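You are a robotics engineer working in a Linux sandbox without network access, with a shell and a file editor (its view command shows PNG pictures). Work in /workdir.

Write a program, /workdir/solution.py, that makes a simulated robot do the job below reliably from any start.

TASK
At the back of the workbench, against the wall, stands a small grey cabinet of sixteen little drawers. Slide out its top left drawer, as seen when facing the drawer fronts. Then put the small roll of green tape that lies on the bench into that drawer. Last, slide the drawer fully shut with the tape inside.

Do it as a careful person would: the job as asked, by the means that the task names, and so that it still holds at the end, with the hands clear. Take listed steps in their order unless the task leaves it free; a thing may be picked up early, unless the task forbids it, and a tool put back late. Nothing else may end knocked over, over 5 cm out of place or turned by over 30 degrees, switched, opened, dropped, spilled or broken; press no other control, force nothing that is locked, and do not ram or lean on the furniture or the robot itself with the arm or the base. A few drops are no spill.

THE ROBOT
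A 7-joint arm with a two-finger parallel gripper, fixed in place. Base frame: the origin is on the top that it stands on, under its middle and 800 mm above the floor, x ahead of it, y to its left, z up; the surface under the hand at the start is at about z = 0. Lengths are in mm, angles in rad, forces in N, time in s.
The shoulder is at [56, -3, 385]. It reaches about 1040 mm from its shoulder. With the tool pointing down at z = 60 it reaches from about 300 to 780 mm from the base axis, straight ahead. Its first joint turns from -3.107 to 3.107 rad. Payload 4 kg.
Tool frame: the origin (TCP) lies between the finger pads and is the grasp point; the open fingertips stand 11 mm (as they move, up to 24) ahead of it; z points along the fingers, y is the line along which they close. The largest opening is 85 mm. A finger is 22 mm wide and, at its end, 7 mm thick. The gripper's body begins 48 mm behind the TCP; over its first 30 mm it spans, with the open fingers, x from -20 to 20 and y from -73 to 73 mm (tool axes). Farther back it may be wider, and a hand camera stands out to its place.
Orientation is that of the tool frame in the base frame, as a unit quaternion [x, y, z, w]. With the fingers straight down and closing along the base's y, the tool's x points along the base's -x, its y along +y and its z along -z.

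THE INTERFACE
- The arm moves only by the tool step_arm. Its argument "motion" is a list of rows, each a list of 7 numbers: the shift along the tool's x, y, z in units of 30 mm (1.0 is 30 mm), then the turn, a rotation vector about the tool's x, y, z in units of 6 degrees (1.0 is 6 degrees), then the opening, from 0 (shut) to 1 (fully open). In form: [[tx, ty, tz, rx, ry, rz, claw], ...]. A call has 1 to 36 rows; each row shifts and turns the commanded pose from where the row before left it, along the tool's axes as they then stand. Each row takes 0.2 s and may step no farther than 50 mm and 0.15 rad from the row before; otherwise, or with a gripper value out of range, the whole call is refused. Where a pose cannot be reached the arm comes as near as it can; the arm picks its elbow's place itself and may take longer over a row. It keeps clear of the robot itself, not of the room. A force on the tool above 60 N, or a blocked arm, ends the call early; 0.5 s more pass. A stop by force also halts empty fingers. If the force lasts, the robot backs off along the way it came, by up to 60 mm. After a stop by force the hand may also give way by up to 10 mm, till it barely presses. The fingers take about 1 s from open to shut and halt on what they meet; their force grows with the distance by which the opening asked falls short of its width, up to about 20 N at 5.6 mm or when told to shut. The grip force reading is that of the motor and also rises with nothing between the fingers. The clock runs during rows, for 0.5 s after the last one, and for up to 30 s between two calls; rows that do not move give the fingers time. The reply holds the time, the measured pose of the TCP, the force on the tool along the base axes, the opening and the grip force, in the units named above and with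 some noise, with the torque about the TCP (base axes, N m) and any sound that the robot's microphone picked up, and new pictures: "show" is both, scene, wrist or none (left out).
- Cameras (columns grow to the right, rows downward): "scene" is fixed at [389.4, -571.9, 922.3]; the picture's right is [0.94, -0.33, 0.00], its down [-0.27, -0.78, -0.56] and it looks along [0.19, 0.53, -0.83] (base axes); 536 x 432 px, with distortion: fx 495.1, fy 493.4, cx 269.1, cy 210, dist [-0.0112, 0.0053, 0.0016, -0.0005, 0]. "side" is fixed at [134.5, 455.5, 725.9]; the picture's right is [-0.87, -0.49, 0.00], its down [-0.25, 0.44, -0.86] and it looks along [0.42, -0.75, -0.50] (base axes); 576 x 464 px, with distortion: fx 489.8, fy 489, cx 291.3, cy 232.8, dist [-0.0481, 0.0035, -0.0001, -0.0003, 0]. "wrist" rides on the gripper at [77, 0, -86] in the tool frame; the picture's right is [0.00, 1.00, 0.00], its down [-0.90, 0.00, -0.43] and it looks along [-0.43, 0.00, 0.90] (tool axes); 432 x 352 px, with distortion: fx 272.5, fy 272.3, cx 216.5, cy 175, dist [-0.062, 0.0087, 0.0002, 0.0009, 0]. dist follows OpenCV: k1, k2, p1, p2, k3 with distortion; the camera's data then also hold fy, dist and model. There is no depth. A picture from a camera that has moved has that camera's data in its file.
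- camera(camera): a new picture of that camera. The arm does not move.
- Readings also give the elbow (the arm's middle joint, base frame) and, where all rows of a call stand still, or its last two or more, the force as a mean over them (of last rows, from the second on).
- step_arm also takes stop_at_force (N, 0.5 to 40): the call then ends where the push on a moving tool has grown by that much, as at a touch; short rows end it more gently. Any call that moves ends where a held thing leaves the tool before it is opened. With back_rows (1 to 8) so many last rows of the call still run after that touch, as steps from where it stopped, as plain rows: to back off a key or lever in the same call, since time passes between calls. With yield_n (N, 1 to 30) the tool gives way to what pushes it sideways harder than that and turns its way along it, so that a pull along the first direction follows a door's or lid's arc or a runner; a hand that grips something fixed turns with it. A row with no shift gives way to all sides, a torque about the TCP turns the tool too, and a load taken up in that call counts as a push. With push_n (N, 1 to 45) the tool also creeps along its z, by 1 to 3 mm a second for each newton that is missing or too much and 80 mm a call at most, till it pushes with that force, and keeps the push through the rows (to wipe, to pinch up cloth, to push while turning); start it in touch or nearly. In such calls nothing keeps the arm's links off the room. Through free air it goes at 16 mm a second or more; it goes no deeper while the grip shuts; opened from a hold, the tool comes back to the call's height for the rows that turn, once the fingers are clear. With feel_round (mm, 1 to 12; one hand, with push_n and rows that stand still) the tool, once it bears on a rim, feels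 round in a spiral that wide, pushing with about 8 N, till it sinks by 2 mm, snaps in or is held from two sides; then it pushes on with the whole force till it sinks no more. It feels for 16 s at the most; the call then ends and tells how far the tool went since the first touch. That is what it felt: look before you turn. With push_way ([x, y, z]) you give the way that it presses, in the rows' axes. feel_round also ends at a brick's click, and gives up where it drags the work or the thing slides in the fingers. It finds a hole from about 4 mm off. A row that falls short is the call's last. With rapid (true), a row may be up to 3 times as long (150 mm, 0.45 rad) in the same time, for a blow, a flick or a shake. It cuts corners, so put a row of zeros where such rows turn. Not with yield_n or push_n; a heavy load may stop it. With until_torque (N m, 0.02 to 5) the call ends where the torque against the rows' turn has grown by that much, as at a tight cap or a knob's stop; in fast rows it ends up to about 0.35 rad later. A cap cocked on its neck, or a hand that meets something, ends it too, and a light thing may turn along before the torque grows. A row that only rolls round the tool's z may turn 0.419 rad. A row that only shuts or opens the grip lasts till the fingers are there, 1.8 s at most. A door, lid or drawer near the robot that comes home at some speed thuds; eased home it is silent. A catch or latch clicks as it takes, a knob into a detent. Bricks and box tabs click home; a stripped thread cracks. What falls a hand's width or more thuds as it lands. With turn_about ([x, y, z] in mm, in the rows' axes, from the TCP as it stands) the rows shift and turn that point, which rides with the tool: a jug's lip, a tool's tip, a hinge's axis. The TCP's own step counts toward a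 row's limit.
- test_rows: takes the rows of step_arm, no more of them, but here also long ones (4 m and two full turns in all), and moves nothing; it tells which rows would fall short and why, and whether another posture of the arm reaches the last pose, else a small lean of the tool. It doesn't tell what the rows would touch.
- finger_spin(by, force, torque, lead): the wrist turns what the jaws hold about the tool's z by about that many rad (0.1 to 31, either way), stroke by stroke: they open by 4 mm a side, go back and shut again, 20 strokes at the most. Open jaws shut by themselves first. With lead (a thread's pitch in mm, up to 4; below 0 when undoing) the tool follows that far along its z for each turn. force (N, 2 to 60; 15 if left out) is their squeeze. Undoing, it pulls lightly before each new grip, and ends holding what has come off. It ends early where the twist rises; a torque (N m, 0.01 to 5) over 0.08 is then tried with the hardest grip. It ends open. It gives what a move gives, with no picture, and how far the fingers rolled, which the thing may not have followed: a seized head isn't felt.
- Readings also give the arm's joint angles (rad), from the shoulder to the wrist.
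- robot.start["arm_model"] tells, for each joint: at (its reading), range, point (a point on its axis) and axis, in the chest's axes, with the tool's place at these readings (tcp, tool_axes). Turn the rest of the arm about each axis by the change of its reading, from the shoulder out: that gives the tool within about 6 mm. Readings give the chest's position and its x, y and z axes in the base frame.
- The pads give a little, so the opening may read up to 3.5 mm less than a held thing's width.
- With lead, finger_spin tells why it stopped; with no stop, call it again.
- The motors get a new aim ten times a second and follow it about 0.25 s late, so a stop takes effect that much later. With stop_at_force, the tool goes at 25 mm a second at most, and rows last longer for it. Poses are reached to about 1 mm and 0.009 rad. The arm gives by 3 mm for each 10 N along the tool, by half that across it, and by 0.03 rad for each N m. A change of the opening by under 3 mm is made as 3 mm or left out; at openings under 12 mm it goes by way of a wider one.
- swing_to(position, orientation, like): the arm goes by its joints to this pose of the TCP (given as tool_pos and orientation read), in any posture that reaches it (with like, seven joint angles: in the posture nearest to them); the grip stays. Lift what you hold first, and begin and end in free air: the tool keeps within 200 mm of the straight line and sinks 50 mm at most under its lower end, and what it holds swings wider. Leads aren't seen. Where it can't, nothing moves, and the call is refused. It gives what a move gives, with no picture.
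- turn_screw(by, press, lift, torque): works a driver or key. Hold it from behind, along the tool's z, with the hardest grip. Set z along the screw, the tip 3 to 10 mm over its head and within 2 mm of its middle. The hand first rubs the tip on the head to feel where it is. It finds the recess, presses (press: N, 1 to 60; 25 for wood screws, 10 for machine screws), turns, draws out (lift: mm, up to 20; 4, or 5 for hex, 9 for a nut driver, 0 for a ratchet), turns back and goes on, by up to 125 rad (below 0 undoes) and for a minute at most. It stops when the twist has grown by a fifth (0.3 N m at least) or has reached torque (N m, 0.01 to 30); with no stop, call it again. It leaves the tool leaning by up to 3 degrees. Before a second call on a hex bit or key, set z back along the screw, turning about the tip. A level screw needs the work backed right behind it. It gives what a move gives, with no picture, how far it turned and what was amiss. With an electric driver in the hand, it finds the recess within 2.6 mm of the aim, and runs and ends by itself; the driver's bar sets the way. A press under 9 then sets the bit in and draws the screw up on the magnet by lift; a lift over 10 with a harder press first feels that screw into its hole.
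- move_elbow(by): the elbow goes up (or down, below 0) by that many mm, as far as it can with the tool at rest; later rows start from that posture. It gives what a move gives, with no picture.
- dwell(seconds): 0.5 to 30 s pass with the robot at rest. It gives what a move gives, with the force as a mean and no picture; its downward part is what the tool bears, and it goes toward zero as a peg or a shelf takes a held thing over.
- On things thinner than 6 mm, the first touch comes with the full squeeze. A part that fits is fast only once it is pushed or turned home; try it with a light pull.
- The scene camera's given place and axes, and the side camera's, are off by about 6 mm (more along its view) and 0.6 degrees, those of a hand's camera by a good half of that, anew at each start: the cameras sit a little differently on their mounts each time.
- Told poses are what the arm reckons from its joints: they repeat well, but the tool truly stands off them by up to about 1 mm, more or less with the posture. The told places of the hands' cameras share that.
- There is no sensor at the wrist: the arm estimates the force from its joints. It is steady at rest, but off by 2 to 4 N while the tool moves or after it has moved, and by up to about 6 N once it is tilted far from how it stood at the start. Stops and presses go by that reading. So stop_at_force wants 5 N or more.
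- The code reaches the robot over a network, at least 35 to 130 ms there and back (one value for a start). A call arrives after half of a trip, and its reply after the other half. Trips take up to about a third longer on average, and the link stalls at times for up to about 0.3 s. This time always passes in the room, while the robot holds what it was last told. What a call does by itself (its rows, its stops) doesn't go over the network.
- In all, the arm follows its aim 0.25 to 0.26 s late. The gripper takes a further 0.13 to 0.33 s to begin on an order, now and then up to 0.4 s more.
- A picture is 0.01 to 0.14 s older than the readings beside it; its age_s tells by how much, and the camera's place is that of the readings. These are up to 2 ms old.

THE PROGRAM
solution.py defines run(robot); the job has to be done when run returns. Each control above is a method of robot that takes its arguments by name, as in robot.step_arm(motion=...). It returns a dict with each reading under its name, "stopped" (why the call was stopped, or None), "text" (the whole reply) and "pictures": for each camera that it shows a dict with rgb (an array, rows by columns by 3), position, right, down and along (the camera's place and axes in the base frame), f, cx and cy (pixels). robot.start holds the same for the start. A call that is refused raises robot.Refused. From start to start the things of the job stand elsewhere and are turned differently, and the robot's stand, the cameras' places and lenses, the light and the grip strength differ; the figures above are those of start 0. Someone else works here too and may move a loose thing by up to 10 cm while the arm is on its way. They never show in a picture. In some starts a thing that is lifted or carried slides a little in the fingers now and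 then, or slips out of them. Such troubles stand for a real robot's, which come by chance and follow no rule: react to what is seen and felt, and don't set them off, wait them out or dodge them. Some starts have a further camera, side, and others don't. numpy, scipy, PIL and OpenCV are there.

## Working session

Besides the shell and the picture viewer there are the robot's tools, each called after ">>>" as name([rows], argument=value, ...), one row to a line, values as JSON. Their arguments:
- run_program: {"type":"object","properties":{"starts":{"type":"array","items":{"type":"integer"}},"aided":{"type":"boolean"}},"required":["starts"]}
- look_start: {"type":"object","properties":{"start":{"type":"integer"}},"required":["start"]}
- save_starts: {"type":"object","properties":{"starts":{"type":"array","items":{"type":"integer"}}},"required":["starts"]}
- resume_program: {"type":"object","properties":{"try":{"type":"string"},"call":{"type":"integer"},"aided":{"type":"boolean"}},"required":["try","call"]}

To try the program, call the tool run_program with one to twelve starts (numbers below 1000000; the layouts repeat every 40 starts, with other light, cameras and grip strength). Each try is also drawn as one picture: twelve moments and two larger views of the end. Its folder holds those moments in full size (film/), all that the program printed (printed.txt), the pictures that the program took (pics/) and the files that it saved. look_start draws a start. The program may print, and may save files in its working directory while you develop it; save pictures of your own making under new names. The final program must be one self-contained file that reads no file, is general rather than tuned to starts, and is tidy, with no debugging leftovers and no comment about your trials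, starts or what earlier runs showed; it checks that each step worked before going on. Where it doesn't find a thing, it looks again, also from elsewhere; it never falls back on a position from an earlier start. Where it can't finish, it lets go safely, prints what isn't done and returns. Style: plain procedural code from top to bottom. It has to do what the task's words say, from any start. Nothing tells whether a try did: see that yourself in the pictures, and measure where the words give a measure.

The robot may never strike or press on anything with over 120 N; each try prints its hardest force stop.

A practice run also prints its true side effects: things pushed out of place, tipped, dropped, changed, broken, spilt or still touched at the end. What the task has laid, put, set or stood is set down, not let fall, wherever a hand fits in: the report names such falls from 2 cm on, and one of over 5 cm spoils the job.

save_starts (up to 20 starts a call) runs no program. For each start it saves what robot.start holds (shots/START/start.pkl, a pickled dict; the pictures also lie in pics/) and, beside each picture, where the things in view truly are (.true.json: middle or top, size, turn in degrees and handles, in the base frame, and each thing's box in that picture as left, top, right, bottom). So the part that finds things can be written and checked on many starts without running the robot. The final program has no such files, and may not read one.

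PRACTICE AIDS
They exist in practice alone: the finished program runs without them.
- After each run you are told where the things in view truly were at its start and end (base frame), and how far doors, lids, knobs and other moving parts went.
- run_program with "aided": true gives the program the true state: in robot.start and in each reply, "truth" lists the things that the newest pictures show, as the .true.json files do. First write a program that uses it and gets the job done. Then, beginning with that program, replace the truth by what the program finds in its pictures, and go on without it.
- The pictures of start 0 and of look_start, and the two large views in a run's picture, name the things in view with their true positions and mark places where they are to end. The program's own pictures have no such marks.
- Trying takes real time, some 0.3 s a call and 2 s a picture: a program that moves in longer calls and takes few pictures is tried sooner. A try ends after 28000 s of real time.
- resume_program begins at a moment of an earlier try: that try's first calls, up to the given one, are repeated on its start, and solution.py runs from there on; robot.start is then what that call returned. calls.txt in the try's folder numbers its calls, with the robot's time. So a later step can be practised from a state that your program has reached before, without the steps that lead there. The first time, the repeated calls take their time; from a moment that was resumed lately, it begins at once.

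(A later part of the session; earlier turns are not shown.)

```bash
cd /workdir && wc -l src/*.py && cat src/00_head.py src/10_arm.py src/20_pictures.py
```

```text
  108 src/00_head.py
  160 src/10_arm.py
   65 src/20_pictures.py
  140 src/30_cabinet.py
  110 src/35_tape.py
  125 src/40_plan.py
  264 src/50_job.py
  972 total
"""Put the roll of green tape into the top left drawer of the small parts cabinet.

Lengths are in mm, forces in N. A pose is a position and a rotation matrix.
The cabinet's frame has its origin on the bench, in the plane of the drawer
fronts, under the middle of the left column; x runs to the right, y into the
cabinet and z up.
"""
from itertools import product

import cv2
import numpy as np
from scipy.ndimage import gaussian_filter1d, map_coordinates
from scipy.optimize import least_squares
from scipy.spatial.transform import Rotation

UP = np.array([0.0, 0.0, 1.0])

# The cabinet and its top left drawer.
COLUMN, ROW = 97.5, 72.5
CASE_LEFT, CASE_RIGHT, CASE_TOP, CASE_DEPTH = -53.3, 346.0, 300.0, 155.0
SHELF_HEIGHT, LID_HEIGHT, SHADOW_OFFSET = 223.7, 296.3, 3.8
TAB_HEIGHT, TAB_LENGTH = 263.0, 16.0
DRAWER_FLOOR, DRAWER_RIM, DRAWER_HALF_WIDTH, DRAWER_TRAVEL = 231.0, 291.0, 41.5, 125.0

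# The roll of tape.
TAPE_RADIUS, CORE_RADIUS, TAPE_HALF_HEIGHT = 31.0, 20.7, 9.5
HELD_CENTRE = np.array([0.0, -21.5, 19.5])  # in the tool frame, when gripped by its wall

# The hand.
WIDE_GAP, TAB_GAP, WALL_GAP, RELEASE_GAP = 85.0, 20.0, 32.0, 28.0
TIP_AHEAD, FINGER_HALF_WIDTH = 23.5, 11.0
WRIST_BEHIND, WRIST_REACH = 310.0, 726.0
CAMERA_PLACE = np.array([76.8, 0.0, -86.6])
CAMERA_TILT = np.radians(25.5)
# Balls (x, y, z, radius) in the tool frame that cover the fingers, the cameras and the wrist.
HAND_BALLS = np.array([[0, 20, 12, 16], [0, -20, 12, 16], [0, 45, -25, 20], [0, -45, -25, 20],
                       [0, 55, -65, 18], [0, -55, -65, 18], [80, 0, -88, 22], [-45, 0, -105, 28],
                       [0, 0, -110, 42], [0, 0, -170, 45], [55, 30, -180, 24], [55, -30, -180, 24],
                       [0, 0, -240, 55], [0, 0, -310, 70]], float)
# Stretches of an open finger's outline as the hand camera sees it, in the tool frame.
FINGER_EDGES = [((10.5, 44.9, 8.5), (10.5, 48.9, 8.5)), ((11.0, 50.0, 4.0), (11.0, 50.0, 7.0)),
                ((7.0, 43.4, 11.3), (0.0, 43.4, 11.3)), ((0.0, 43.4, 11.3), (-6.0, 43.4, 11.3)),
                ((-11.0, 43.3, 5.0), (-11.0, 43.3, -8.0)), ((-11.0, 43.3, -10.0), (-11.0, 43.3, -22.0))]

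# The arm. Its plate and the pole on that are boxes in the base frame.
STAND_BOXES = np.array([[[-98, -133, 70], [128, 208, 102]], [[-85, 145, 100], [-35, 195, 1200]]], float)
POLE_BEARING, POLE_BERTH = 2.2, 0.5
JOINT_EASE = np.array([0.2, 0.2, 0.2, 0.08, 0.2, 0.2, 0.2])
DRAWN_IN = np.array([-0.05, 0.0, 1.8, 0.0, 1.39])  # joints 2 to 6 with the hand high and close to the robot

# How exactly each kind of edge is found, in pixels, and how exactly the hand's place is known.
EDGE_SCATTER = {"finger": 0.4, "outline": 0.5, "shelf": 0.7, "lid": 1.0, "upright": 1.0}
POSE_SCATTER = 0.5
LIKELY_MATCH = 0.4  # least score of a grid that is taken for the cabinet


class Unfinished(Exception):
    """A step of the job could not be done."""


# ---------------------------------------------------------------- geometry

def unit(v):
    return v / np.linalg.norm(v, axis=-1, keepdims=True)


def heading(angle):
    return np.array([np.cos(angle), np.sin(angle), 0.0])


def turn(vector):
    return Rotation.from_rotvec(vector).as_matrix()


def axes_from(z, x):
    """Rotation with the given z axis and its x axis as near to x as can be."""
    z = unit(z)
    x = unit(x - z * (x @ z))
    return np.column_stack([x, np.cross(z, x), z])


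def cabinet_at(origin, yaw):
    """The cabinet whose drawers slide in along the heading yaw."""
    inward = heading(yaw)
    right = np.cross(inward, UP)
    return {"origin": origin, "yaw": yaw, "right": right, "inward": inward,
            "axes": np.column_stack([right, inward, UP])}


def from_cabinet(cabinet, points):
    return cabinet["origin"] + np.asarray(points, float) @ cabinet["axes"].T


def to_cabinet(cabinet, points):
    return (points - cabinet["origin"]) @ cabinet["axes"]


def circle(centre, axis, radius, count):
    axes = axes_from(axis, np.eye(3)[np.argmin(abs(axis))])
    angles = np.arange(count) * 2 * np.pi / count
    return centre + radius * np.column_stack([np.cos(angles), np.sin(angles)]) @ axes[:, :2].T


def tape_rims(centre, axis, count):
    return np.vstack([circle(centre + side * TAPE_HALF_HEIGHT * axis, axis, TAPE_RADIUS, count)
                      for side in (-1, 1)])


# ---------------------------------------------------------------- the arm

def make_rig(robot):
    """All that is known about the robot: its model, last reading and last aim."""
    start, model = robot.start, robot.start["arm_model"]
    chest, axes = np.array(start["chest position"]), np.array(start["chest axes"])
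    rig = {"robot": robot, "reading": start, "gap": WIDE_GAP, "mount": np.zeros(6),
           "cameras": list(start["pictures"]), "cabinet": None, "drawer_out": 0.0, "picked_at": None,
           "at": np.array(model["at"]), "range": np.array(model["range"]),
           "joint_points": np.array(model["point"]) @ axes + chest,
           "joint_axes": np.array(model["axis"]) @ axes,
           "tcp": np.array(model["tcp"]) @ axes + chest,
           "tool_axes": (np.array(model["tool_axes"]) @ axes).T}
    rig["foot"] = rig["joint_points"][0] * [1, 1, 0]
    rig["shoulder"] = rig["foot"] + UP * rig["joint_points"][1, 2]
    rig["aim"] = tool_pose(rig)
    return rig


def tool_pose(rig):
    reading = rig["reading"]
    return np.array(reading["tool_pos"], float), Rotation.from_quat(reading["orientation"]).as_matrix()


def bearing(rig, point):
    """Heading from the arm's first joint to a point, counted so as not to pass the pole."""
    angle = np.arctan2(point[1] - rig["foot"][1], point[0] - rig["foot"][0])
    return angle if angle < POLE_BEARING else angle - 2 * np.pi


def forward(rig, joints):
    """The tool's pose at these joint angles."""
    shift, axes = np.zeros(3), np.eye(3)
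    for step, point in zip(turn(rig["joint_axes"] * (joints - rig["at"])[:, None]), rig["joint_points"]):
        shift = shift + axes @ (point - step @ point)
        axes = axes @ step
    return axes @ rig["tcp"] + shift, axes @ rig["tool_axes"]


def posture(rig, place, axes, margin=0.03):
    """Joint angles, elbow up and margin inside their ranges, that reach a pose; else None."""
    wrist = place - WRIST_BEHIND * axes[:, 2]
    if np.linalg.norm(wrist - rig["shoulder"]) > WRIST_REACH + 6:
        return None
    low, high = rig["range"][:, 0] + margin, rig["range"][:, 1] - margin
    low[5], high[0] = -0.6, POLE_BEARING - POLE_BERTH
    rest = np.clip([bearing(rig, wrist), 0.5, 0.0, 1.5, 0.0, 1.1, 0.0], low + 0.01, high - 0.01)
    pull = np.array([0.1, 0.1, 3.0, 0.1, 0.3, 0.1, 0.1])

    def misfit(joints):
        reached, turned = forward(rig, joints)
        twist = Rotation.from_matrix(axes.T @ turned).as_rotvec()
        return np.r_[reached - place, 300 * twist, pull * (joints - rest)]

    fit = least_squares(misfit, rest, bounds=(low, high), max_nfev=60, ftol=1e-4)
    return fit.x if np.linalg.norm(fit.fun[:6]) < 0.5 and abs(fit.x[2]) < 0.7 else None


def first_reachable(rig, options):
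    """The first list of poses that the arm reaches with ease, else the first that it just reaches."""
    for margin in (JOINT_EASE, 0.03):
        for poses in options:
            if all(posture(rig, *pose, margin) is not None for pose in poses):
                return poses
    return None


def note(rig, reply, place, axes):
    """Keep a move's reading; tell whether the move ran to its end."""
    rig["reading"] = reply
    reached = tool_pose(rig)
    arrived = not reply["stopped"] and np.linalg.norm(reached[0] - place) < 6
    rig["aim"] = (place, axes) if arrived else reached
    return arrived


def move(rig, place, axes=None, step=30.0, force=None):
    """Go straight to a pose; with force, stop at a touch. Tell whether the tool got there."""
    start, start_axes = rig["aim"]
    axes = start_axes if axes is None else axes
    twist = Rotation.from_matrix(start_axes.T @ axes).as_rotvec()
    count = max(1, np.linalg.norm(place - start) / step, np.linalg.norm(twist) / 0.1)
    count = int(min(36, np.ceil(count)))
    rows = []
    for i in range(count):
        shift = (start_axes @ turn(twist * i / count)).T @ (place - start)
        rows.append(np.r_[shift / count / 30, twist / count / np.radians(6), rig["gap"] / WIDE_GAP].tolist())
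    stop = {"stop_at_force": force} if force else {}
    return note(rig, rig["robot"].step_arm(motion=rows, **stop), place, axes)


def box_distance(points, boxes):
    return np.min([np.linalg.norm(points - np.clip(points, *box), axis=1) for box in boxes], 0)


def hand_room(rig, place, axes):
    """Least distance of the hand and wrist from the robot's stand, the cabinet, its drawer and the wall."""
    points = place + HAND_BALLS[:, :3] @ axes.T
    distance = box_distance(points, STAND_BOXES)
    if rig["cabinet"] is not None:
        case = [[CASE_LEFT, -TAB_LENGTH, 0], [CASE_RIGHT, CASE_DEPTH, CASE_TOP]]
        drawer = [[-COLUMN / 2, -TAB_LENGTH - rig["drawer_out"], DRAWER_FLOOR], [COLUMN / 2, 0, DRAWER_RIM]]
        wall = [[-np.inf, CASE_DEPTH, -np.inf], [np.inf, np.inf, np.inf]]
        distance = np.minimum(distance, box_distance(to_cabinet(rig["cabinet"], points), [case, drawer, wall]))
    return (distance - HAND_BALLS[:, 3]).min()


def swing(rig, place, axes):
    """Go to a pose by the joints, with the arm drawn in if the direct way isn't clear."""
    goal = posture(rig, place, axes)
    if goal is None:
        return False
    start = np.array(rig["reading"]["joint angles"])
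    direct = [forward(rig, joints) for joints in np.linspace(start, goal, 40)]
    rooms, heights = [hand_room(rig, *pose) for pose in direct], [pose[0][2] for pose in direct]
    way = [start, goal]
    if min(rooms) < min(25, rooms[0] - 3, rooms[-1] - 3) or min(heights) < min(heights[0], heights[-1], 250) - 25:
        way[1:1] = [np.r_[joints[0], DRAWN_IN, joints[6]] for joints in (start, goal)]
    hops = [joints for a, b in zip(way, way[1:]) for joints in np.linspace(a, b, int(abs(b[0] - a[0])) + 2)[1:]]
    poses = [forward(rig, joints) for joints in hops[:-1]] + [(place, axes)]
    for joints, pose in zip(hops, poses):
        try:
            reply = rig["robot"].swing_to(position=pose[0].tolist(), like=joints.tolist(),
                                          orientation=Rotation.from_matrix(pose[1]).as_quat().tolist())
        except rig["robot"].Refused:
            return False
        if not note(rig, reply, *pose):
            return False
    return True


def set_gap(rig, gap):
    """Open or shut the fingers and give the opening at which they came to rest."""
    rig["gap"] = gap
    for _ in range(3):
        before = rig["reading"]["finger_gap"]
        rig["reading"] = rig["robot"].step_arm(motion=[[0, 0, 0, 0, 0, 0, gap / WIDE_GAP]])
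        now = rig["reading"]["finger_gap"]
        if abs(now - gap) < 1.5 or abs(now - before) < 0.5:
            break
    return now


def holding(rig):
    """Whether the fingers are shut on something as thick as the tape's wall."""
    return rig["gap"] == 0 and rig["reading"]["finger_gap"] > 7


def rise(rig):
    """Draw a low hand back along its fingers, up over the things on the bench."""
    place, axes = rig["aim"]
    return place[2] > 140 or move(rig, place - (160 - place[2]) * axes[:, 2])


def viewing_pose(eye, target):
    """Tool pose that sets the hand camera at eye, under the hand and looking at target."""
    axes = axes_from(target - eye, -UP) @ turn([0, CAMERA_TILT, 0])
    return eye - axes @ CAMERA_PLACE, axes


# ---------------------------------------------------------------- pictures

def as_picture(rig, name, data):
    """A camera's picture with its optics; a hand camera's also holds the tool's pose."""
    eye, axes = np.array(data["position"], float), np.column_stack([data["right"], data["down"], data["along"]])
    tool_axes = axes_from(axes[:, 2], -axes[:, 1]) @ turn([0, CAMERA_TILT, 0])
    return {"rgb": np.asarray(data["rgb"], np.float32), "eye": eye, "axes": axes,
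            "lens": np.array([[data["f"], 0, data["cx"]], [0, data.get("fy", data["f"]), data["cy"]], [0, 0, 1]]),
            "dist": np.array(data.get("dist", np.zeros(5)), float),
            "tool": (eye - tool_axes @ CAMERA_PLACE, tool_axes) if name == "wrist" else None,
            "gap": rig["reading"]["finger_gap"]}


def take_picture(rig, name):
    return as_picture(rig, name, rig["robot"].camera(camera=name)["pictures"][name])


def remounted(picture, mount):
    """The hand camera's picture with its place shifted and turned by mount, in the tool's axes."""
    tool = picture["tool"][1]
    return {**picture, "eye": picture["eye"] + tool @ mount[:3], "axes": turn(tool @ mount[3:]) @ picture["axes"]}


def hand_picture(rig):
    return remounted(take_picture(rig, "wrist"), rig["mount"])


def project(picture, points):
    local = (points - picture["eye"]) @ picture["axes"]
    x, y = np.moveaxis(np.clip(local[..., :2] / np.maximum(local[..., 2:], 1), -1.5, 1.5), -1, 0)
    k1, k2, p1, p2, k3 = picture["dist"]
    r2 = x * x + y * y
    scale = 1 + r2 * (k1 + r2 * (k2 + r2 * k3))
    bent = np.stack([x * scale + 2 * p1 * x * y + p2 * (r2 + 2 * x * x),
                     y * scale + 2 * p2 * x * y + p1 * (r2 + 2 * y * y)], -1)
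    return bent @ picture["lens"][:2, :2] + picture["lens"][:2, 2]


def at_height(picture, pixel, height):
    """The point at that height which a pixel shows."""
    flat = cv2.undistortPoints(np.array([[pixel]], float), picture["lens"], picture["dist"])[0, 0]
    ray = picture["axes"] @ np.r_[flat, 1]
    return picture["eye"] + ray * (height - picture["eye"][2]) / min(ray[2], -1e-3)


def open_view(picture):
    """Mask of the pixels that are clear of the picture's border and of the fingers."""
    mask = np.zeros(picture["rgb"].shape[:2], np.uint8)
    mask[2:-2, 2:-2] = 1
    if picture["tool"] is not None:
        place, axes = picture["tool"]
        pad = picture["gap"] / 2
        tip = np.interp(picture["gap"], [0, 35, 60, 85], [24, 23, 19, 11])
        for side in (-1, 1):
            corners = [[x, side * (pad + y), tip + z] for x in (-15, 14)
                       for y, z in ((-2, 2), (11, 2), (40, -42), (40, -70), (-2, -70))]
            pixels = project(picture, place + np.array(corners) @ axes.T)
            cv2.fillConvexPoly(mask, cv2.convexHull(pixels.round().astype(np.int32)), 0)
    return mask


def sample(image, pixels, order=1):
    return map_coordinates(image, [pixels[..., 1], pixels[..., 0]], order=order)
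```

```bash
cd /workdir && cat src/30_cabinet.py src/35_tape.py
```

```text
# ---------------------------------------------------------------- seeing the cabinet

def search_cabinet(picture, yaws):
    """Search upright planes at these yaws for the dark grid between the drawers.

    Gives the best match's score, from 0 to 1, and its cabinet.
    """
    lens, eye, along = picture["lens"], picture["eye"], picture["axes"][:, 2]
    grey = np.log(cv2.GaussianBlur(picture["rgb"].mean(2), (0, 0), 1.0) + 8) * open_view(picture)
    grey = cv2.undistort(grey, lens, picture["dist"])
    side_step, depth_step = COLUMN / 16, 5.0
    side, depth = np.meshgrid(np.arange(-1400, 1400, side_step), np.arange(200, 1000, depth_step))
    phase = np.arange(65) % 16
    comb = np.float32([(phase == 0) / 5 - (abs(phase - 8) < 5) / 36])
    best = (0.0, None)
    for yaw in yaws:
        inward, right = heading(yaw), heading(yaw - np.pi / 2)

        def level(height):
            corner = side[0, 0] * right + depth[0, 0] * inward + height * UP
            warp = lens @ picture["axes"].T @ np.column_stack([side_step * right, depth_step * inward, corner - eye])
            return cv2.warpPerspective(grey, warp, side.shape[::-1], flags=cv2.INTER_LINEAR | cv2.WARP_INVERSE_MAP)

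        def dip(one, middle, other):
            return np.clip((np.minimum(one, other) - middle) / 0.06, 0, 1)

        fronts = [level(TAB_HEIGHT - ROW * row + off) for row in range(4) for off in (-18, 0, 18)]
        uprights = np.mean([dip(np.roll(f, 2, 1), f, np.roll(f, -2, 1)) for f in fronts], 0)
        shelves = np.mean([dip(level(z - 13), level(z), level(z + 13))
                           for z in SHELF_HEIGHT + ROW * np.arange(-3, 2)], 0)
        seen = np.mean([f > 0 for f in fronts], 0, dtype=np.float32)
        uprights = cv2.filter2D(uprights, -1, comb)
        shelves = cv2.blur(1.3 * shelves - 0.15 * seen, (65, 1))
        score = np.sqrt(np.maximum(uprights, 0) * np.maximum(shelves, 0))
        ahead = side * (right @ along) + depth * (inward @ along) + (CASE_TOP / 2 * UP - eye) @ along
        score[(ahead < 100) | (depth - eye @ inward < 0.2 * ahead)] = 0
        i = np.unravel_index(score.argmax(), score.shape)
        if score[i] > best[0]:
            best = (float(score[i]), cabinet_at((side[i] - 1.5 * COLUMN) * right + depth[i] * inward, yaw))
    return best


def edge_pieces(picture, cabinet):
    """Short straight edges that a hand picture should show, as (kind, one end, other end).

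    Those of the open fingers are in the tool frame, the others in the cabinet's. An upright
    shows as a dark line on the side that faces the camera, a shelf as two dark lines.
    """
    pieces = [("finger", np.multiply(a, [1, side, 1]), np.multiply(b, [1, side, 1]))
              for a, b in FINGER_EDGES for side in (-1, 1)]
    if cabinet is None:
        return pieces
    eye = to_cabinet(cabinet, picture["eye"])
    across = [("shelf", SHELF_HEIGHT - ROW * row) for row in range(3)] + [("lid", LID_HEIGHT)]
    upright = [("outline", CASE_RIGHT)] + [("outline", CASE_LEFT)] * int(eye[0] > CASE_LEFT)
    for column, side in product(range(4), (-1, 1)):
        x = COLUMN * column + side * (COLUMN / 2 - SHADOW_OFFSET)
        if side * (x - eye[0]) > 0.15 * abs(eye[1]):
            upright.append(("upright", x))
    for (kind, z), column, off in product(across, range(4), (-36, 4)):
        pieces.append((kind, [COLUMN * column + off, 0, z], [COLUMN * column + off + 32, 0, z]))
    for (kind, x), row, off in product(upright, range(4), (-26, 0)):
        pieces.append((kind, [x, 0, TAB_HEIGHT - ROW * row + off], [x, 0, TAB_HEIGHT - ROW * row + off + 22]))
    return pieces


def edge_pixels(picture, cabinet, kinds, points):
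    """Where points of edge pieces fall in the picture."""
    world = picture["tool"][0] + points @ picture["tool"][1].T
    if cabinet is not None:
        world[kinds != "finger"] = from_cabinet(cabinet, points[kinds != "finger"])
    return project(picture, world)


def edge_strength(kind, profile, per_mm):
    """How well each place of a colour profile, sampled four times a pixel, matches that kind of edge."""
    width = 4 * max(1.0, {"lid": 2.0, "shelf": 1.2, "upright": 1.5}.get(kind, 0) * per_mm)
    if kind in ("finger", "outline", "lid"):
        return width * np.linalg.norm(gaussian_filter1d(profile, width, order=1), axis=0)
    grey = profile.mean(0)
    dark = gaussian_filter1d(np.maximum(np.median(grey) - grey, 0), 0.7 * width)
    apart = int(round(4 * SHADOW_OFFSET * per_mm))
    return dark if kind == "upright" else np.sqrt(np.roll(dark, apart) * np.roll(dark, -apart))


def find_edges(picture, cabinet, reach):
    """Look for each edge piece within reach pixels of where it is expected.

    Gives the kinds and middles of those found, their pixels and their normals in the picture.
    """
    kinds, ones, others = (np.array(column) for column in zip(*edge_pieces(picture, cabinet)))
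    middles = (ones + others) / 2
    ones, others, centres, beside = (edge_pixels(picture, cabinet, kinds, points)
                                     for points in (ones, others, middles, middles + [1, 0, 1]))
    free = cv2.erode(open_view(picture), np.ones((13, 13), np.uint8))
    offsets = np.arange(-reach - 24, reach + 24.1, 0.25)
    found = []
    for kind, middle, one, other, centre, aside in zip(kinds, middles, ones, others, centres, beside):
        line = np.linspace(one, other, 14)
        if kind != "finger" and not sample(free, line, 0).all():
            continue
        normal = unit(other - one)[::-1] * [1, -1]
        band = line[:, None] + offsets[:, None] * normal
        profile = np.array([sample(plane, band).mean(0) for plane in np.moveaxis(picture["rgb"], 2, 0)])
        strength = edge_strength(kind, profile, abs((aside - centre) @ normal))
        i = np.argmax(np.where(abs(offsets) <= reach, strength, 0))
        if abs(offsets[i]) < reach and strength[i] > 1.5:
            found.append((kind, middle, centre + offsets[i] * normal, normal))
    return [np.array(column) for column in zip(*found)]


def fit_views(pictures, cabinet, mount, reaches):
    """Fit the hand camera's mount, and the cabinet's pose if one is given, to pictures with open fingers.

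    Gives both, and the share of the edges found in the last picture that fit.
    """
    spread = np.r_[2.5, 2.5, 4, 0.005, 0.005, 0.005, 100, 100, 0.5, 0.2, np.full(3 * len(pictures), POSE_SCATTER)]

    def moved(x, stray=0):
        return cabinet and cabinet_at(cabinet["origin"] + x[6:9] + stray, cabinet["yaw"] + x[9])

    def misfits(x, edges):
        return [((edge_pixels(remounted(picture, x[:6]), moved(x, stray), kinds, middles) - pixels) * normals).sum(1)
                / np.array([EDGE_SCATTER[kind] for kind in kinds])
                for picture, stray, (kinds, middles, pixels, normals) in zip(pictures, x[10:].reshape(-1, 3), edges)]

    def cost(x, edges, scale):
        misfit = np.concatenate(misfits(x, edges))
        return np.r_[misfit / (1 + (misfit / scale) ** 2) ** 0.38, x / spread]

    x = np.r_[mount, np.zeros(len(spread) - 6)]
    for reach in reaches:
        edges = [find_edges(remounted(picture, x[:6]), moved(x), reach) for picture in pictures]
        if not all(edges):
            return cabinet, mount, 0.0
        x = least_squares(cost, x, args=(edges, reach / 2), x_scale=spread, max_nfev=30).x
    fit_views.dbg = (edges, misfits(x, edges))  # DEV
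    return moved(x), x[:6], np.mean(abs(misfits(x, edges)[-1]) < 2.5)


# ---------------------------------------------------------------- seeing the tape

def green_patches(picture):
    """The green patches of a picture, largest first, each as the pixels of its outline."""
    red, green, blue = np.moveaxis(cv2.GaussianBlur(picture["rgb"], (0, 0), 0.8), 2, 0)
    excess = (green - (red + blue) / 2) / (green + 15)
    seeds = (green - np.maximum(red, blue) > 0.16 * green + 3).astype(np.uint8)
    count, labels = cv2.connectedComponents(cv2.dilate(seeds, np.ones((7, 7), np.uint8)))
    sizes = np.bincount(labels[seeds > 0], minlength=count)
    patches = []
    for label in np.argsort(-sizes)[:8]:
        if sizes[label] < 25:
            break
        near = labels == label
        mask = near & (excess > 0.55 * np.median(excess[near & (seeds > 0)])) & (green > 0.97 * red)
        lines = cv2.findContours(mask.astype(np.uint8), cv2.RETR_LIST, cv2.CHAIN_APPROX_NONE)[0]
        lines = [line[:, 0] for line in lines if len(line) > 15]
        if lines:
            patches.append(np.vstack(lines))
    return patches


def tape_sightings(rig, picture):
    """Places on the bench where a picture shows something green of the tape's size, likeliest first."""
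    found = []
    for patch in green_patches(picture):
        middle, radius = cv2.minEnclosingCircle(patch)
        place = at_height(picture, middle, TAPE_HALF_HEIGHT)
        size = radius * ((place - picture["eye"]) @ picture["axes"][:, 2]) / picture["lens"][0, 0]
        if 0.5 < size / TAPE_RADIUS < 1.7 and np.linalg.norm(place - rig["foot"]) < 900:
            found.append((abs(size - TAPE_RADIUS), place))
    return [place for _, place in sorted(found, key=lambda item: item[0])]


def outline_misfit(picture, outline, centre, axis, swell):
    """Distance of each outline pixel from the edge of the roll's green, were it in that pose."""
    directions = circle(np.zeros(3), UP, 1, 72)[:, :2].T
    face = centre + TAPE_HALF_HEIGHT * axis * np.sign((picture["eye"] - centre) @ axis)
    reach = outline @ directions
    outer, core = [(reach - (project(picture, points) @ directions).max(0)).max(1)
                   for points in (tape_rims(centre, axis, 60), circle(face, axis, CORE_RADIUS, 60))]
    return np.where(abs(outer) < abs(core), outer, -core) - swell


def fit_tape(picture, outline, centre, axis, slack):
    """Fit the roll to an outline; slack says how far its height (mm) and tilt (rad) are likely to be off.

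    Gives the share of the outline that fits, the centre and the axis.
    """
    across = axes_from(axis, np.eye(3)[np.argmin(abs(axis))])[:, :2]
    spread = np.array([50, 50, slack[0], slack[1], slack[1], 0.3])

    def pose(x):
        return centre + x[:3], turn(across @ x[3:5]) @ axis

    def misfit(x, scale):
        distance = outline_misfit(picture, outline, *pose(x), x[5] - 0.4)
        return np.r_[distance / (1 + (distance / scale) ** 2) ** 0.35, x / spread]

    x = np.zeros(6)
    for scale in (8.0, 1.2):
        x = least_squares(misfit, x, args=(scale,), x_scale=[1, 1, 1, 0.03, 0.03, 1], max_nfev=30, ftol=1e-4).x
    return (np.mean(abs(outline_misfit(picture, outline, *pose(x), x[5] - 0.4)) < 1.5), *pose(x))


def visible_outline(picture, patch):
    outline = patch[open_view(picture)[patch[:, 1], patch[:, 0]] > 0].astype(float)
    return outline[::len(outline) // 300 + 1]


def resting_tape(picture, floor):
    """Centre and upward axis of the tape where a hand picture shows it at rest near that height; else None."""
    for patch in green_patches(picture)[:3]:
        outline = visible_outline(picture, patch)
        if len(outline) < 80:
            continue
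        middle = cv2.minEnclosingCircle(patch)[0]
        lying = at_height(picture, middle, floor + TAPE_HALF_HEIGHT)
        share, centre, axis = fit_tape(picture, outline, lying, UP, (0.1, 0.002))
        if share < 0.9:
            standing = at_height(picture, middle, floor + TAPE_RADIUS)
            guesses = [(lying, unit(UP + 0.3 * heading(a))) for a in np.radians([0, 120, 240])]
            guesses += [(standing, heading(a)) for a in np.radians([0, 45, 90, 135])]
            free = max((fit_tape(picture, outline, *guess, (5, 0.3)) for guess in guesses), key=lambda fit: fit[0])
            if free[0] > share + 0.1:
                share, centre, axis = free
        print("resting", round(share, 2), centre.round(1), axis.round(2))  # DEV
        if share > 0.6 and 0 < centre[2] - floor < 80:
            return centre, axis if axis[2] > 0 else -axis
    return None


def held_tape(rig):
    """Centre and axis, in the tool frame, of the tape in the fingers; None if it isn't there."""
    if not holding(rig):
        return None
    picture = hand_picture(rig)
    place, axes = picture["tool"]
    for patch in green_patches(picture)[:1]:
        outline = visible_outline(picture, patch)
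        if len(outline) < 80:
            continue
        share, centre, axis = fit_tape(picture, outline, place + axes @ HELD_CENTRE, -axes[:, 2], (3, 0.1))
        centre, axis = (centre - place) @ axes, axis @ axes
        print("held", round(share, 2), centre.round(1), axis.round(2))  # DEV
        if share > 0.5 and np.linalg.norm(centre - HELD_CENTRE) < 25:
            return centre, axis
    return None
```

```bash
cd /workdir && cat src/40_plan.py src/50_job.py
```

```text
# ---------------------------------------------------------------- choosing poses

def survey_pose(rig, angle):
    """A view over the bench from high up and close to the robot."""
    angle = (angle + np.pi) % (2 * np.pi) - np.pi
    return viewing_pose(rig["foot"] + 330 * heading(max(angle - 1.2, -2.3)) + 500 * UP,
                        rig["foot"] + 750 * heading(angle) + 200 * UP)


def overview_pose(rig, cabinet):
    """A view of the cabinet's front and of the room to its left."""
    target = from_cabinet(cabinet, [80, 0, 215])
    eyes = [[0, -340, 370], [-120, -330, 370], [110, -340, 380], [60, -290, 440], [-240, -300, 370]]
    poses = first_reachable(rig, [[viewing_pose(from_cabinet(cabinet, eye), target)] for eye in eyes])
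    return poses and poses[0]


def tab_place(cabinet, axes, out):
    """Where the TCP is when the fingertips, level with the tab, are out mm before the cabinet."""
    lead = FINGER_HALF_WIDTH * abs(axes[:, 0] @ cabinet["inward"])
    return from_cabinet(cabinet, [0, -out - lead, TAB_HEIGHT]) - TIP_AHEAD * axes[:, 2]


def tab_axes(rig, cabinet):
    """Tool axes that pinch the tab from above and below, as square to the front as the reach allows."""
    options = []
    for skew in np.radians([0, 10, -10, 20, -20, 30, -30, 38, -38, 45]):
        axes = axes_from(heading(cabinet["yaw"] - skew), cabinet["right"])
        options.append([(tab_place(cabinet, axes, out), axes) for out in (-10, DRAWER_TRAVEL + 45, 80)])
    poses = first_reachable(rig, options)
    if poses is None:
        raise Unfinished("the drawer's tab is out of reach")
    return poses[0][1]


def looking_down_poses(rig, place):
    """Tool poses from which the hand camera shows a place on the bench, the closest first."""
    options = []
    outward = bearing(rig, place)
    for height, back, side in product([160, 380], [50, 120, 220], np.radians([90, 45, 0, -45, -90, 150, -150])):
        pose = (place * [1, 1, 0] + back * heading(outward + side) + 20 * heading(outward) + height * UP,
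                axes_from(-UP, heading(outward + side)))
        if hand_room(rig, *pose) > 25:
            options.append([pose])
    return options


def picking_poses(rig, centre, axis, attempt):
    """Tool poses that grip the tape by its wall, hover just over it and hold it lifted.

    Each attempt begins with another side of the roll. Where there is no room for an upright
    hand it leans away from the roll's middle, so that the roll tips up off the bench as it is gripped.
    """
    options = []
    sides = np.roll([0, -50, 40, -100, -25, 20, -150, 80, 160, 120], -attempt)
    tips = np.array([[x, y, TIP_AHEAD] for x in (-11, 11) for y in (-WALL_GAP / 2 - 7, WALL_GAP / 2 + 7)])
    for lean, side in product(np.radians([0, 7, 14, 20]), np.radians(sides)):
        square = axes_from(-axis, np.cross(UP, heading(bearing(rig, centre) + side)))
        axes = square @ turn([lean, 0, 0])
        grip = centre - HELD_CENTRE[1] * square[:, 1] - HELD_CENTRE[2] * axes[:, 2]
        grip = grip + axis * max(0, 2 - (grip + tips @ axes.T)[:, 2].min()) / axis[2]
        poses = [(grip, axes), (grip + 35 * axis, axes), (grip + 140 * unit(UP - axis - axes[:, 2]), axes)]
        if square[2, 1] > -0.15 and all(hand_room(rig, *pose) > 5 for pose in poses):
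            options.append(poses)
    return first_reachable(rig, options)


def finger_outline():
    """Points along the outer edges of the fingers and their links, opened to let the tape go."""
    pad = RELEASE_GAP / 2
    chains = [[(11, pad + 7.5, 23.5), (11, pad + 8, -13), (19.5, pad + 12, -16), (19.5, pad + 14, -23),
               (19.5, 20, -65), (37, 20, -75)],
              [(13.5, pad + 14, -17), (13.5, pad + 29, -22), (13.5, 66, -64), (13.5, 66, -74)]]
    edges = np.vstack([np.linspace(a, b, 8) for chain in chains for a, b in zip(chain, chain[1:])])
    return np.vstack([edges * [x, y, 1] for x in (-1, 1) for y in (-1, 1)])


def corner_distance(beside, above):
    """Signed distance from a block, given how far a point is beside its face and above its top."""
    return np.hypot(np.maximum(beside, 0), np.maximum(above, 0)) + np.minimum(np.maximum(beside, above), 0)


def setting_poses(rig, cabinet, centre, axis):
    """Tool poses above the open drawer and with the held tape on its floor, with the most room all round.

    The tape's centre and axis are in the tool frame. The hand leans only as far as the reach demands.
    """
    fingers, rims = finger_outline(), tape_rims(centre, axis, 24)
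    outline = np.vstack([fingers, rims])
    spare = np.r_[np.zeros(len(fingers)), np.full(len(rims), 2.0)]
    shoulder = to_cabinet(cabinet, rig["shoulder"])
    away = np.arctan2(-DRAWER_TRAVEL / 2 - shoulder[1], -shoulder[0])
    spots = np.mgrid[-30:30.1:1.0, -100:-40:2.0].reshape(2, -1).T
    best, best_merit = None, -18.0
    for lean in range(0, 49, 2):
        if best_merit > 7 - 0.15 * lean:
            break
        for toward, roll in product([0, -20, 20, 40] if lean else [0], [0, -12, 12, -24, 24]):
            axes = (turn(np.radians(lean) * heading(away + np.radians(toward - 90)))
                    @ axes_from(-UP, heading(np.radians(roll))))
            points = outline @ axes.T
            places = np.c_[spots, np.full(len(spots), DRAWER_FLOOR - points[:, 2].min())]
            wrists = places - WRIST_BEHIND * axes[:, 2]
            places = places[(np.linalg.norm(wrists - shoulder, axis=1) < WRIST_REACH)
                            & (abs(places[:, 0] + axes[0] @ centre) < 20)]
            if not len(places):
                continue
            x, y, z = np.moveaxis(places[:, None] + points, 2, 0)
            inside = np.minimum(DRAWER_HALF_WIDTH - abs(x), y + DRAWER_TRAVEL - 3)
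            room = np.minimum(corner_distance(inside, z - DRAWER_RIM), corner_distance(-y, z - CASE_TOP))
            merit = -np.log(np.exp(spare - room).sum(1)) - 0.15 * lean - 0.04 * abs(roll)
            if merit.max() > best_merit:
                best, best_merit = (places[merit.argmax()], axes), merit.max()
                rig["dbg"] = (room[merit.argmax()][spare == 0].min(), room[merit.argmax()][spare > 0].min(), lean, toward, roll, best[0])  # DEV
    if best is None:
        return None
    place, axes = from_cabinet(cabinet, best[0]), cabinet["axes"] @ best[1]
    for more in np.radians([0, 2, 4, 6, 9]):
        high_axes = turn(more * heading(bearing(rig, place) - np.pi / 2)) @ axes
        high = place + (axes - high_axes) @ centre + (CASE_TOP + 12 - DRAWER_FLOOR) * UP
        if np.linalg.norm(high - WRIST_BEHIND * high_axes[:, 2] - rig["shoulder"]) < WRIST_REACH:
            return (high, high_axes), (place, axes)
    return None


# ---------------------------------------------------------------- the steps of the job

def inspect_cabinet(rig, cabinet):
    """Look at a sighted cabinet from in front; tell whether its sixteen drawers are there."""
    for _ in range(3):
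        rig["cabinet"] = cabinet
        pose = overview_pose(rig, cabinet)
        if pose is None or not swing(rig, *pose):
            break
        picture = take_picture(rig, "wrist")
        yaws = cabinet["yaw"] + np.radians(np.arange(-15, 16, 1.5))
        score, cabinet = search_cabinet(remounted(picture, rig["mount"]), yaws)
        if score < LIKELY_MATCH:
            break
        if np.linalg.norm(cabinet["origin"] - rig["cabinet"]["origin"]) < COLUMN / 2:
            cabinet, mount, share = fit_views([picture], cabinet, rig["mount"], [12, 6, 3])
            print("overview", round(score, 2), round(share, 2), cabinet["origin"], np.degrees(cabinet["yaw"]))  # DEV
            if share > 0.8:
                rig.update(cabinet=cabinet, mount=mount, overview=picture)
                return True
    rig["cabinet"] = None
    return False


def find_cabinet(rig):
    """Look round with the hand camera, beginning where the scene camera points."""
    place = rig["aim"][0]
    move(rig, rig["foot"] + 290 * heading(bearing(rig, place)) + max(place[2], 440) * UP)
    scene = as_picture(rig, "scene", rig["robot"].start["pictures"]["scene"])
    ahead = bearing(rig, at_height(scene, scene["lens"][:2, 2], CASE_TOP / 2))
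    for off in np.radians([0, -35, 35, -70, 70, -105, 105, -140, 140, 180]):
        pose = survey_pose(rig, ahead + off)
        if hand_room(rig, *pose) < 25 or not swing(rig, *pose):
            continue
        picture = take_picture(rig, "wrist")
        rig["mount"] = fit_views([picture], None, np.zeros(6), [25, 8, 3])[1]
        score, cabinet = search_cabinet(remounted(picture, rig["mount"]), np.radians(np.arange(-180, 180, 2.5)))
        print("survey", round(score, 2), cabinet and cabinet["origin"], rig["mount"][:3])  # DEV
        if score > LIKELY_MATCH and inspect_cabinet(rig, cabinet):
            return
    raise Unfinished("the cabinet wasn't found")


def tips_out(rig, axes):
    """How far the fingertips stand before the cabinet's front."""
    cabinet = rig["cabinet"]
    return (tab_place(cabinet, axes, 0) - tool_pose(rig)[0]) @ cabinet["inward"]


def face_drawer(rig, axes):
    """Bring the hand level with the tab, clear of the drawer however far that is out."""
    if not swing(rig, tab_place(rig["cabinet"], axes, DRAWER_TRAVEL + 45), axes):
        raise Unfinished("the arm couldn't get in front of the drawer")


def measure_front(rig, axes):
    """Fix the cabinet's place by a close look, then by touching the shut drawer on either side of its tab."""
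    face_drawer(rig, axes)
    pictures = [rig["overview"], take_picture(rig, "wrist")]
    cabinet, mount, share = fit_views(pictures, rig["cabinet"], rig["mount"], [10, 5, 3])
    print("close", round(share, 2), cabinet["origin"], np.degrees(cabinet["yaw"]), mount[:3], np.degrees(mount[3:]))  # DEV
    if share > 0.7:
        rig.update(cabinet=cabinet, mount=mount)
    cabinet = rig["cabinet"]
    set_gap(rig, TAB_GAP)
    move(rig, tab_place(cabinet, axes, TAB_LENGTH + 12), axes)
    for force in (7, 11):
        touched = not move(rig, tab_place(cabinet, axes, -10), axes, step=2, force=force)
        if touched and tips_out(rig, axes) < 8:
            print("front felt at", round(tips_out(rig, axes), 2))  # DEV
            cabinet["origin"] -= tips_out(rig, axes) * cabinet["inward"]
            return
    raise Unfinished("the drawer's front wasn't felt where it was seen")


def pull_drawer(rig, axes):
    """Pinch the tab and slide the drawer out to its stop."""
    cabinet = rig["cabinet"]
    for _ in range(4):
        move(rig, tab_place(cabinet, axes, rig["drawer_out"] + 2), axes, step=3, force=8)
        if not 1.2 < set_gap(rig, 0) < 7:
            set_gap(rig, TAB_GAP)
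            rig["drawer_out"] = max(0.0, rig["drawer_out"] - 12)
            continue
        move(rig, tab_place(cabinet, axes, DRAWER_TRAVEL - 6), axes, step=5, force=40)
        for force in (9, 18):
            move(rig, tab_place(cabinet, axes, DRAWER_TRAVEL + 8), axes, step=2, force=force)
            if tips_out(rig, axes) > DRAWER_TRAVEL:
                break
        held = rig["reading"]["finger_gap"] > 1.2
        set_gap(rig, TAB_GAP)
        rig["drawer_out"] = float(np.clip(tips_out(rig, axes) - (0 if held else TAB_LENGTH), 0, DRAWER_TRAVEL))
        if held and rig["drawer_out"] > DRAWER_TRAVEL - 2:
            move(rig, tab_place(cabinet, axes, DRAWER_TRAVEL + 45), axes, step=15)
            return
    raise Unfinished("the drawer didn't come out")


def find_tape(rig):
    """Centre and axis of the tape on the bench: first by the cameras as they stand, then by looking round."""
    set_gap(rig, WIDE_GAP)
    toward = bearing(rig, rig["cabinet"]["origin"])
    lookouts = [None]
    for angle in toward + np.radians([0, -55, 55, -110, 110, -165, 165]):
        lookouts.append((rig["foot"] + 290 * heading(angle) + 420 * UP, axes_from(-UP, heading(angle + 2))))
    lookouts.append(overview_pose(rig, rig["cabinet"]))
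    for lookout in lookouts:
        if lookout and (hand_room(rig, *lookout) < 25 or not swing(rig, *lookout)):
            continue
        for name in rig["cameras"]:
            for place in tape_sightings(rig, take_picture(rig, name))[:2]:
                poses = first_reachable(rig, looking_down_poses(rig, place))
                tape = poses and swing(rig, *poses[0]) and resting_tape(hand_picture(rig), 0.0)
                if tape:
                    return tape
    raise Unfinished("the tape wasn't found")


def hover_over_tape(rig, tape, attempt):
    """Bring the fingers over the tape and follow it if it has moved; give the place to grip it, or None."""
    rig["gap"] = WALL_GAP
    for _ in range(5):
        poses = tape and picking_poses(rig, *tape, attempt)
        if not poses:
            break
        grip, hover, lifted = poses
        if hover[1][:, 0] @ rig["aim"][1][:, 0] < 0.9 and not (rise(rig) and swing(rig, *lifted)):
            break
        if not (move(rig, *hover, step=25) or move(rig, *hover, step=5, force=10)):
            break
        aimed, tape = tape, resting_tape(hand_picture(rig), 0.0)
        if tape and np.linalg.norm(tape[0] - aimed[0]) < 5 and tape[1] @ aimed[1] > 0.99:
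            rig["picked_at"] = poses
            return grip[0] + tape[0] - aimed[0] + hover[0] - tool_pose(rig)[0]
    return None


def pick_tape(rig, attempt):
    """Take the tape by its wall, one finger in its core; give its pose in the hand, or None."""
    place = hover_over_tape(rig, find_tape(rig), attempt)
    if place is None:
        rise(rig)
        return None
    grip, hover, lifted = rig["picked_at"]
    move(rig, place + 0.65 * (hover[0] - grip[0]))
    move(rig, place, step=4, force=8)
    if np.linalg.norm(tool_pose(rig)[0] - place) < 5 and not 10 < set_gap(rig, 0) < 24:
        set_gap(rig, WALL_GAP)
    move(rig, *lifted, step=20)
    return held_tape(rig)


def put_back(rig):
    """If the fingers still hold what they picked up, set it down where it lay."""
    if not (rig["picked_at"] and holding(rig)):
        return
    grip, hover, lifted = rig["picked_at"]
    if swing(rig, *lifted):
        move(rig, *hover, step=20)
        move(rig, *grip, step=3, force=8)
        set_gap(rig, WALL_GAP)
        move(rig, *lifted, step=20)


def tape_in_drawer(rig):
    """Whether the hand camera, from over the open drawer, shows the tape lying inside it."""
    tape = resting_tape(hand_picture(rig), DRAWER_FLOOR)
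    if tape is None:
        return False
    x, y, z = to_cabinet(rig["cabinet"], tape_rims(*tape, 24)).T
    return abs(x).max() < DRAWER_HALF_WIDTH + 8 and y.min() > -DRAWER_TRAVEL - 8 and z.max() < DRAWER_RIM


def set_tape_down(rig, held):
    """Carry the tape over the drawer and set it on the drawer's floor; tell whether it lies there."""
    cabinet = rig["cabinet"]
    poses = setting_poses(rig, cabinet, *held)
    if poses is None:
        return False
    high, low = poses
    before = high[0] - 150 * cabinet["inward"]
    if not (swing(rig, before, high[1]) and holding(rig)):
        return False
    if not (move(rig, *high, step=25) or move(rig, *high, step=5, force=10)):
        move(rig, before)
        return False
    for force in (7, 9, 11):
        seen, held = held, held_tape(rig)
        if held is None:
            break
        if np.linalg.norm(held[0] - seen[0]) > 1.5 or held[1] @ seen[1] < 0.998:
            high, low = setting_poses(rig, cabinet, *held) or poses
            move(rig, *high)
        if move(rig, low[0] + 8 * UP, low[1], step=5, force=force):
            move(rig, low[0] - 6 * UP, low[1], step=2, force=force)
        print("down", (tool_pose(rig)[0] - low[0]).round(1), np.array(rig["dbg"][:5]), rig["dbg"][5])  # DEV
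        if tool_pose(rig)[0][2] < low[0][2] + 10:
            set_gap(rig, RELEASE_GAP)
        move(rig, *high, step=10)
    inside = False
    if not holding(rig):
        set_gap(rig, WIDE_GAP)
        inside = tape_in_drawer(rig) or (move(rig, high[0] + 25 * (UP - cabinet["inward"])) and tape_in_drawer(rig))
    move(rig, before, high[1])
    return inside


def put_tape_in(rig):
    """Fetch the tape and set it in the drawer, afresh if it is missed or lost on the way."""
    for attempt in range(6):
        held = pick_tape(rig, attempt)
        if held and set_tape_down(rig, held):
            return
        put_back(rig)
        if holding(rig):
            break
    raise Unfinished("the tape couldn't be taken up and brought into the drawer")


def push_drawer_shut(rig, axes):
    """Push on the drawer's front till it is felt where it was when shut, and draw the hand back."""
    cabinet = rig["cabinet"]
    face_drawer(rig, axes)
    set_gap(rig, TAB_GAP)
    move(rig, tab_place(cabinet, axes, 12), axes, step=5, force=25)
    for force in (12, 24, 40):
        move(rig, tab_place(cabinet, axes, -6 - force / 3), axes, step=1.5, force=force)
        rig["drawer_out"] = max(0.0, tips_out(rig, axes))
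        print("shut at", round(tips_out(rig, axes), 2))  # DEV
        if rig["drawer_out"] < 1.0:
            break
    move(rig, tab_place(cabinet, axes, DRAWER_TRAVEL + 45), axes, step=20)
    if rig["drawer_out"] > 2.0:
        raise Unfinished(f"the drawer stopped {rig['drawer_out']:.0f} mm short of shut")


def let_go(rig):
    """Put back what is held, open the fingers and draw the hand back."""
    try:
        put_back(rig)
        if not holding(rig):
            set_gap(rig, max(rig["gap"], TAB_GAP))
        place, axes = rig["aim"]
        move(rig, place - 30 * axes[:, 2], step=5, force=15)
    except rig["robot"].Refused as refusal:
        print("The hand couldn't be drawn back:", refusal)


def run(robot):
    rig = make_rig(robot)
    to_do = ["slide the top left drawer out", "put the tape into it", "slide it shut"]
    try:
        find_cabinet(rig)
        axes = tab_axes(rig, rig["cabinet"])
        measure_front(rig, axes)
        pull_drawer(rig, axes)
        to_do.pop(0)
        put_tape_in(rig)
        to_do.pop(0)
        push_drawer_shut(rig, axes)
        print("Done: the tape lies in the top left drawer, and the drawer is shut.")
    except (Unfinished, robot.Refused) as trouble:
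        let_go(rig)
        print(f"Not done: {', '.join(to_do)} ({trouble}).")
```

```bash
cd /workdir && cat dev/faults.py dev/plans.py dev/log.py dev/brief.sh; ls runs | tail -30
```

```text
_set=set_tape_down; _plan=[]
def _truth(rig):
    for cam in ('scene','side'):
        r=rig['robot'].r.camera(camera=cam)
        for t in r.get('truth',[]):
            if 'tape' in t['name']: return print('TRUE tape',t['centre'],t.get('tilt'),'cab',to_cabinet(rig['cabinet'],np.array(t['centre'])).round())
def set_tape_down(rig,held):
    c=rig['cabinet']
    if 'plan' not in rig:
        rig['plan']=list(PLANS[int(round(np.degrees(c['yaw'])/45))*45])
    if not rig['plan']: return _set(rig,held)
    f=rig['plan'].pop(0); print('FAULT',f)
    if 'blind' in f: rig['cameras']=['wrist']
    if f[0]=='put':
        p=np.array([*f[1],9.5]); p=from_cabinet(c,p) if 'cab' in f else p
        rig['picked_at']=picking_poses(rig,p,UP,0); put_back(rig)
    else:
        high,low=setting_poses(rig,c,*held)
        swing(rig,high[0]-150*c['inward'],high[1])
        move(rig,from_cabinet(c,[*f[1],330])-high[1]@held[0]); set_gap(rig,30); rig['robot'].dwell(seconds=3); set_gap(rig,0)
        move(rig,high[0]-150*c['inward'])
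    _truth(rig)
    return False
PLANS={0:[('put',(62,-197)),('put',(40,-175)),('drop',(0,-215)),('drop',(-70,-200))],
 90:[('put',(-163,19)),('put',(-150,60)),('drop',(30,-190),'blind')],
 45:[('drop',(0,-150)),('drop',(-100,-220)),('drop',(-255,-200),'blind'),('drop',(60,-190))]}

# ---- development logging
import json as _json
_LOG=open('log.txt','w')
_print=print
def print(*a): _print(*a,file=_LOG,flush=True)
np.set_printoptions(precision=2,suppress=True,linewidth=200)
class _Spy:
    def __init__(s,r): s.r=r; s.start=r.start; s.Refused=r.Refused; s.n=0; s.last=r.start; s.k=0
    def __getattr__(s,name):
        f=getattr(s.r,name)
        def g(**kw):
            s.n+=1
            try: r=f(**kw)
            except s.Refused as e:
                print(s.n,name,'REFUSED',e); raise
            if 'tool_pos' in r:
                s.last=r
                extra=[l for l in r['text'].split('\n') if l.startswith('heard')]
                print(' ',s.n,name[:5],kw.get('stop_at_force',''),'t',r['clock'],r['tool_pos'],'F',r['force'],'g',r['finger_gap'],np.array(r['joint angles']) if name=='swing_to' else '',(r['stopped'] or '')[:110],*extra)
            elif name=='camera':
                import pickle
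                s.k+=1; print(' ',s.n,'picture',s.k,kw['camera'])
                pickle.dump((kw['camera'],r['pictures'][kw['camera']],{k:s.last[k] for k in('tool_pos','orientation','finger_gap')}),open('p%02d.pkl'%s.k,'wb'))
            return r
        return g
_run=run
def run(robot):
    _run(_Spy(robot))
    _print(open('log.txt').read().strip().split('\n')[-1][:200])
for r in "$@"; do echo "== $r"; grep -v -E "^  [0-9]+ (picture|step_|swing)" runs/$r/log.txt | cut -c1-130; grep -E "REFUSED|heard|stopped" runs/$r/log.txt | grep -v "changed by as much as was asked" | cut -c1-220; done
003_start0
004_start11
004_start6
004_start8
005_start1
005_start14
005_start15
005_start18
005_start4
005_start5
005_start7
005_start9
007_start11
007_start46
007_start9
008_start14
008_start6
008_start8
008_start9
009_start40
009_start42
009_start43
009_start47
009_start50
009_start51
009_start52
009_start55
010_start41
010_start46
010_start54
```

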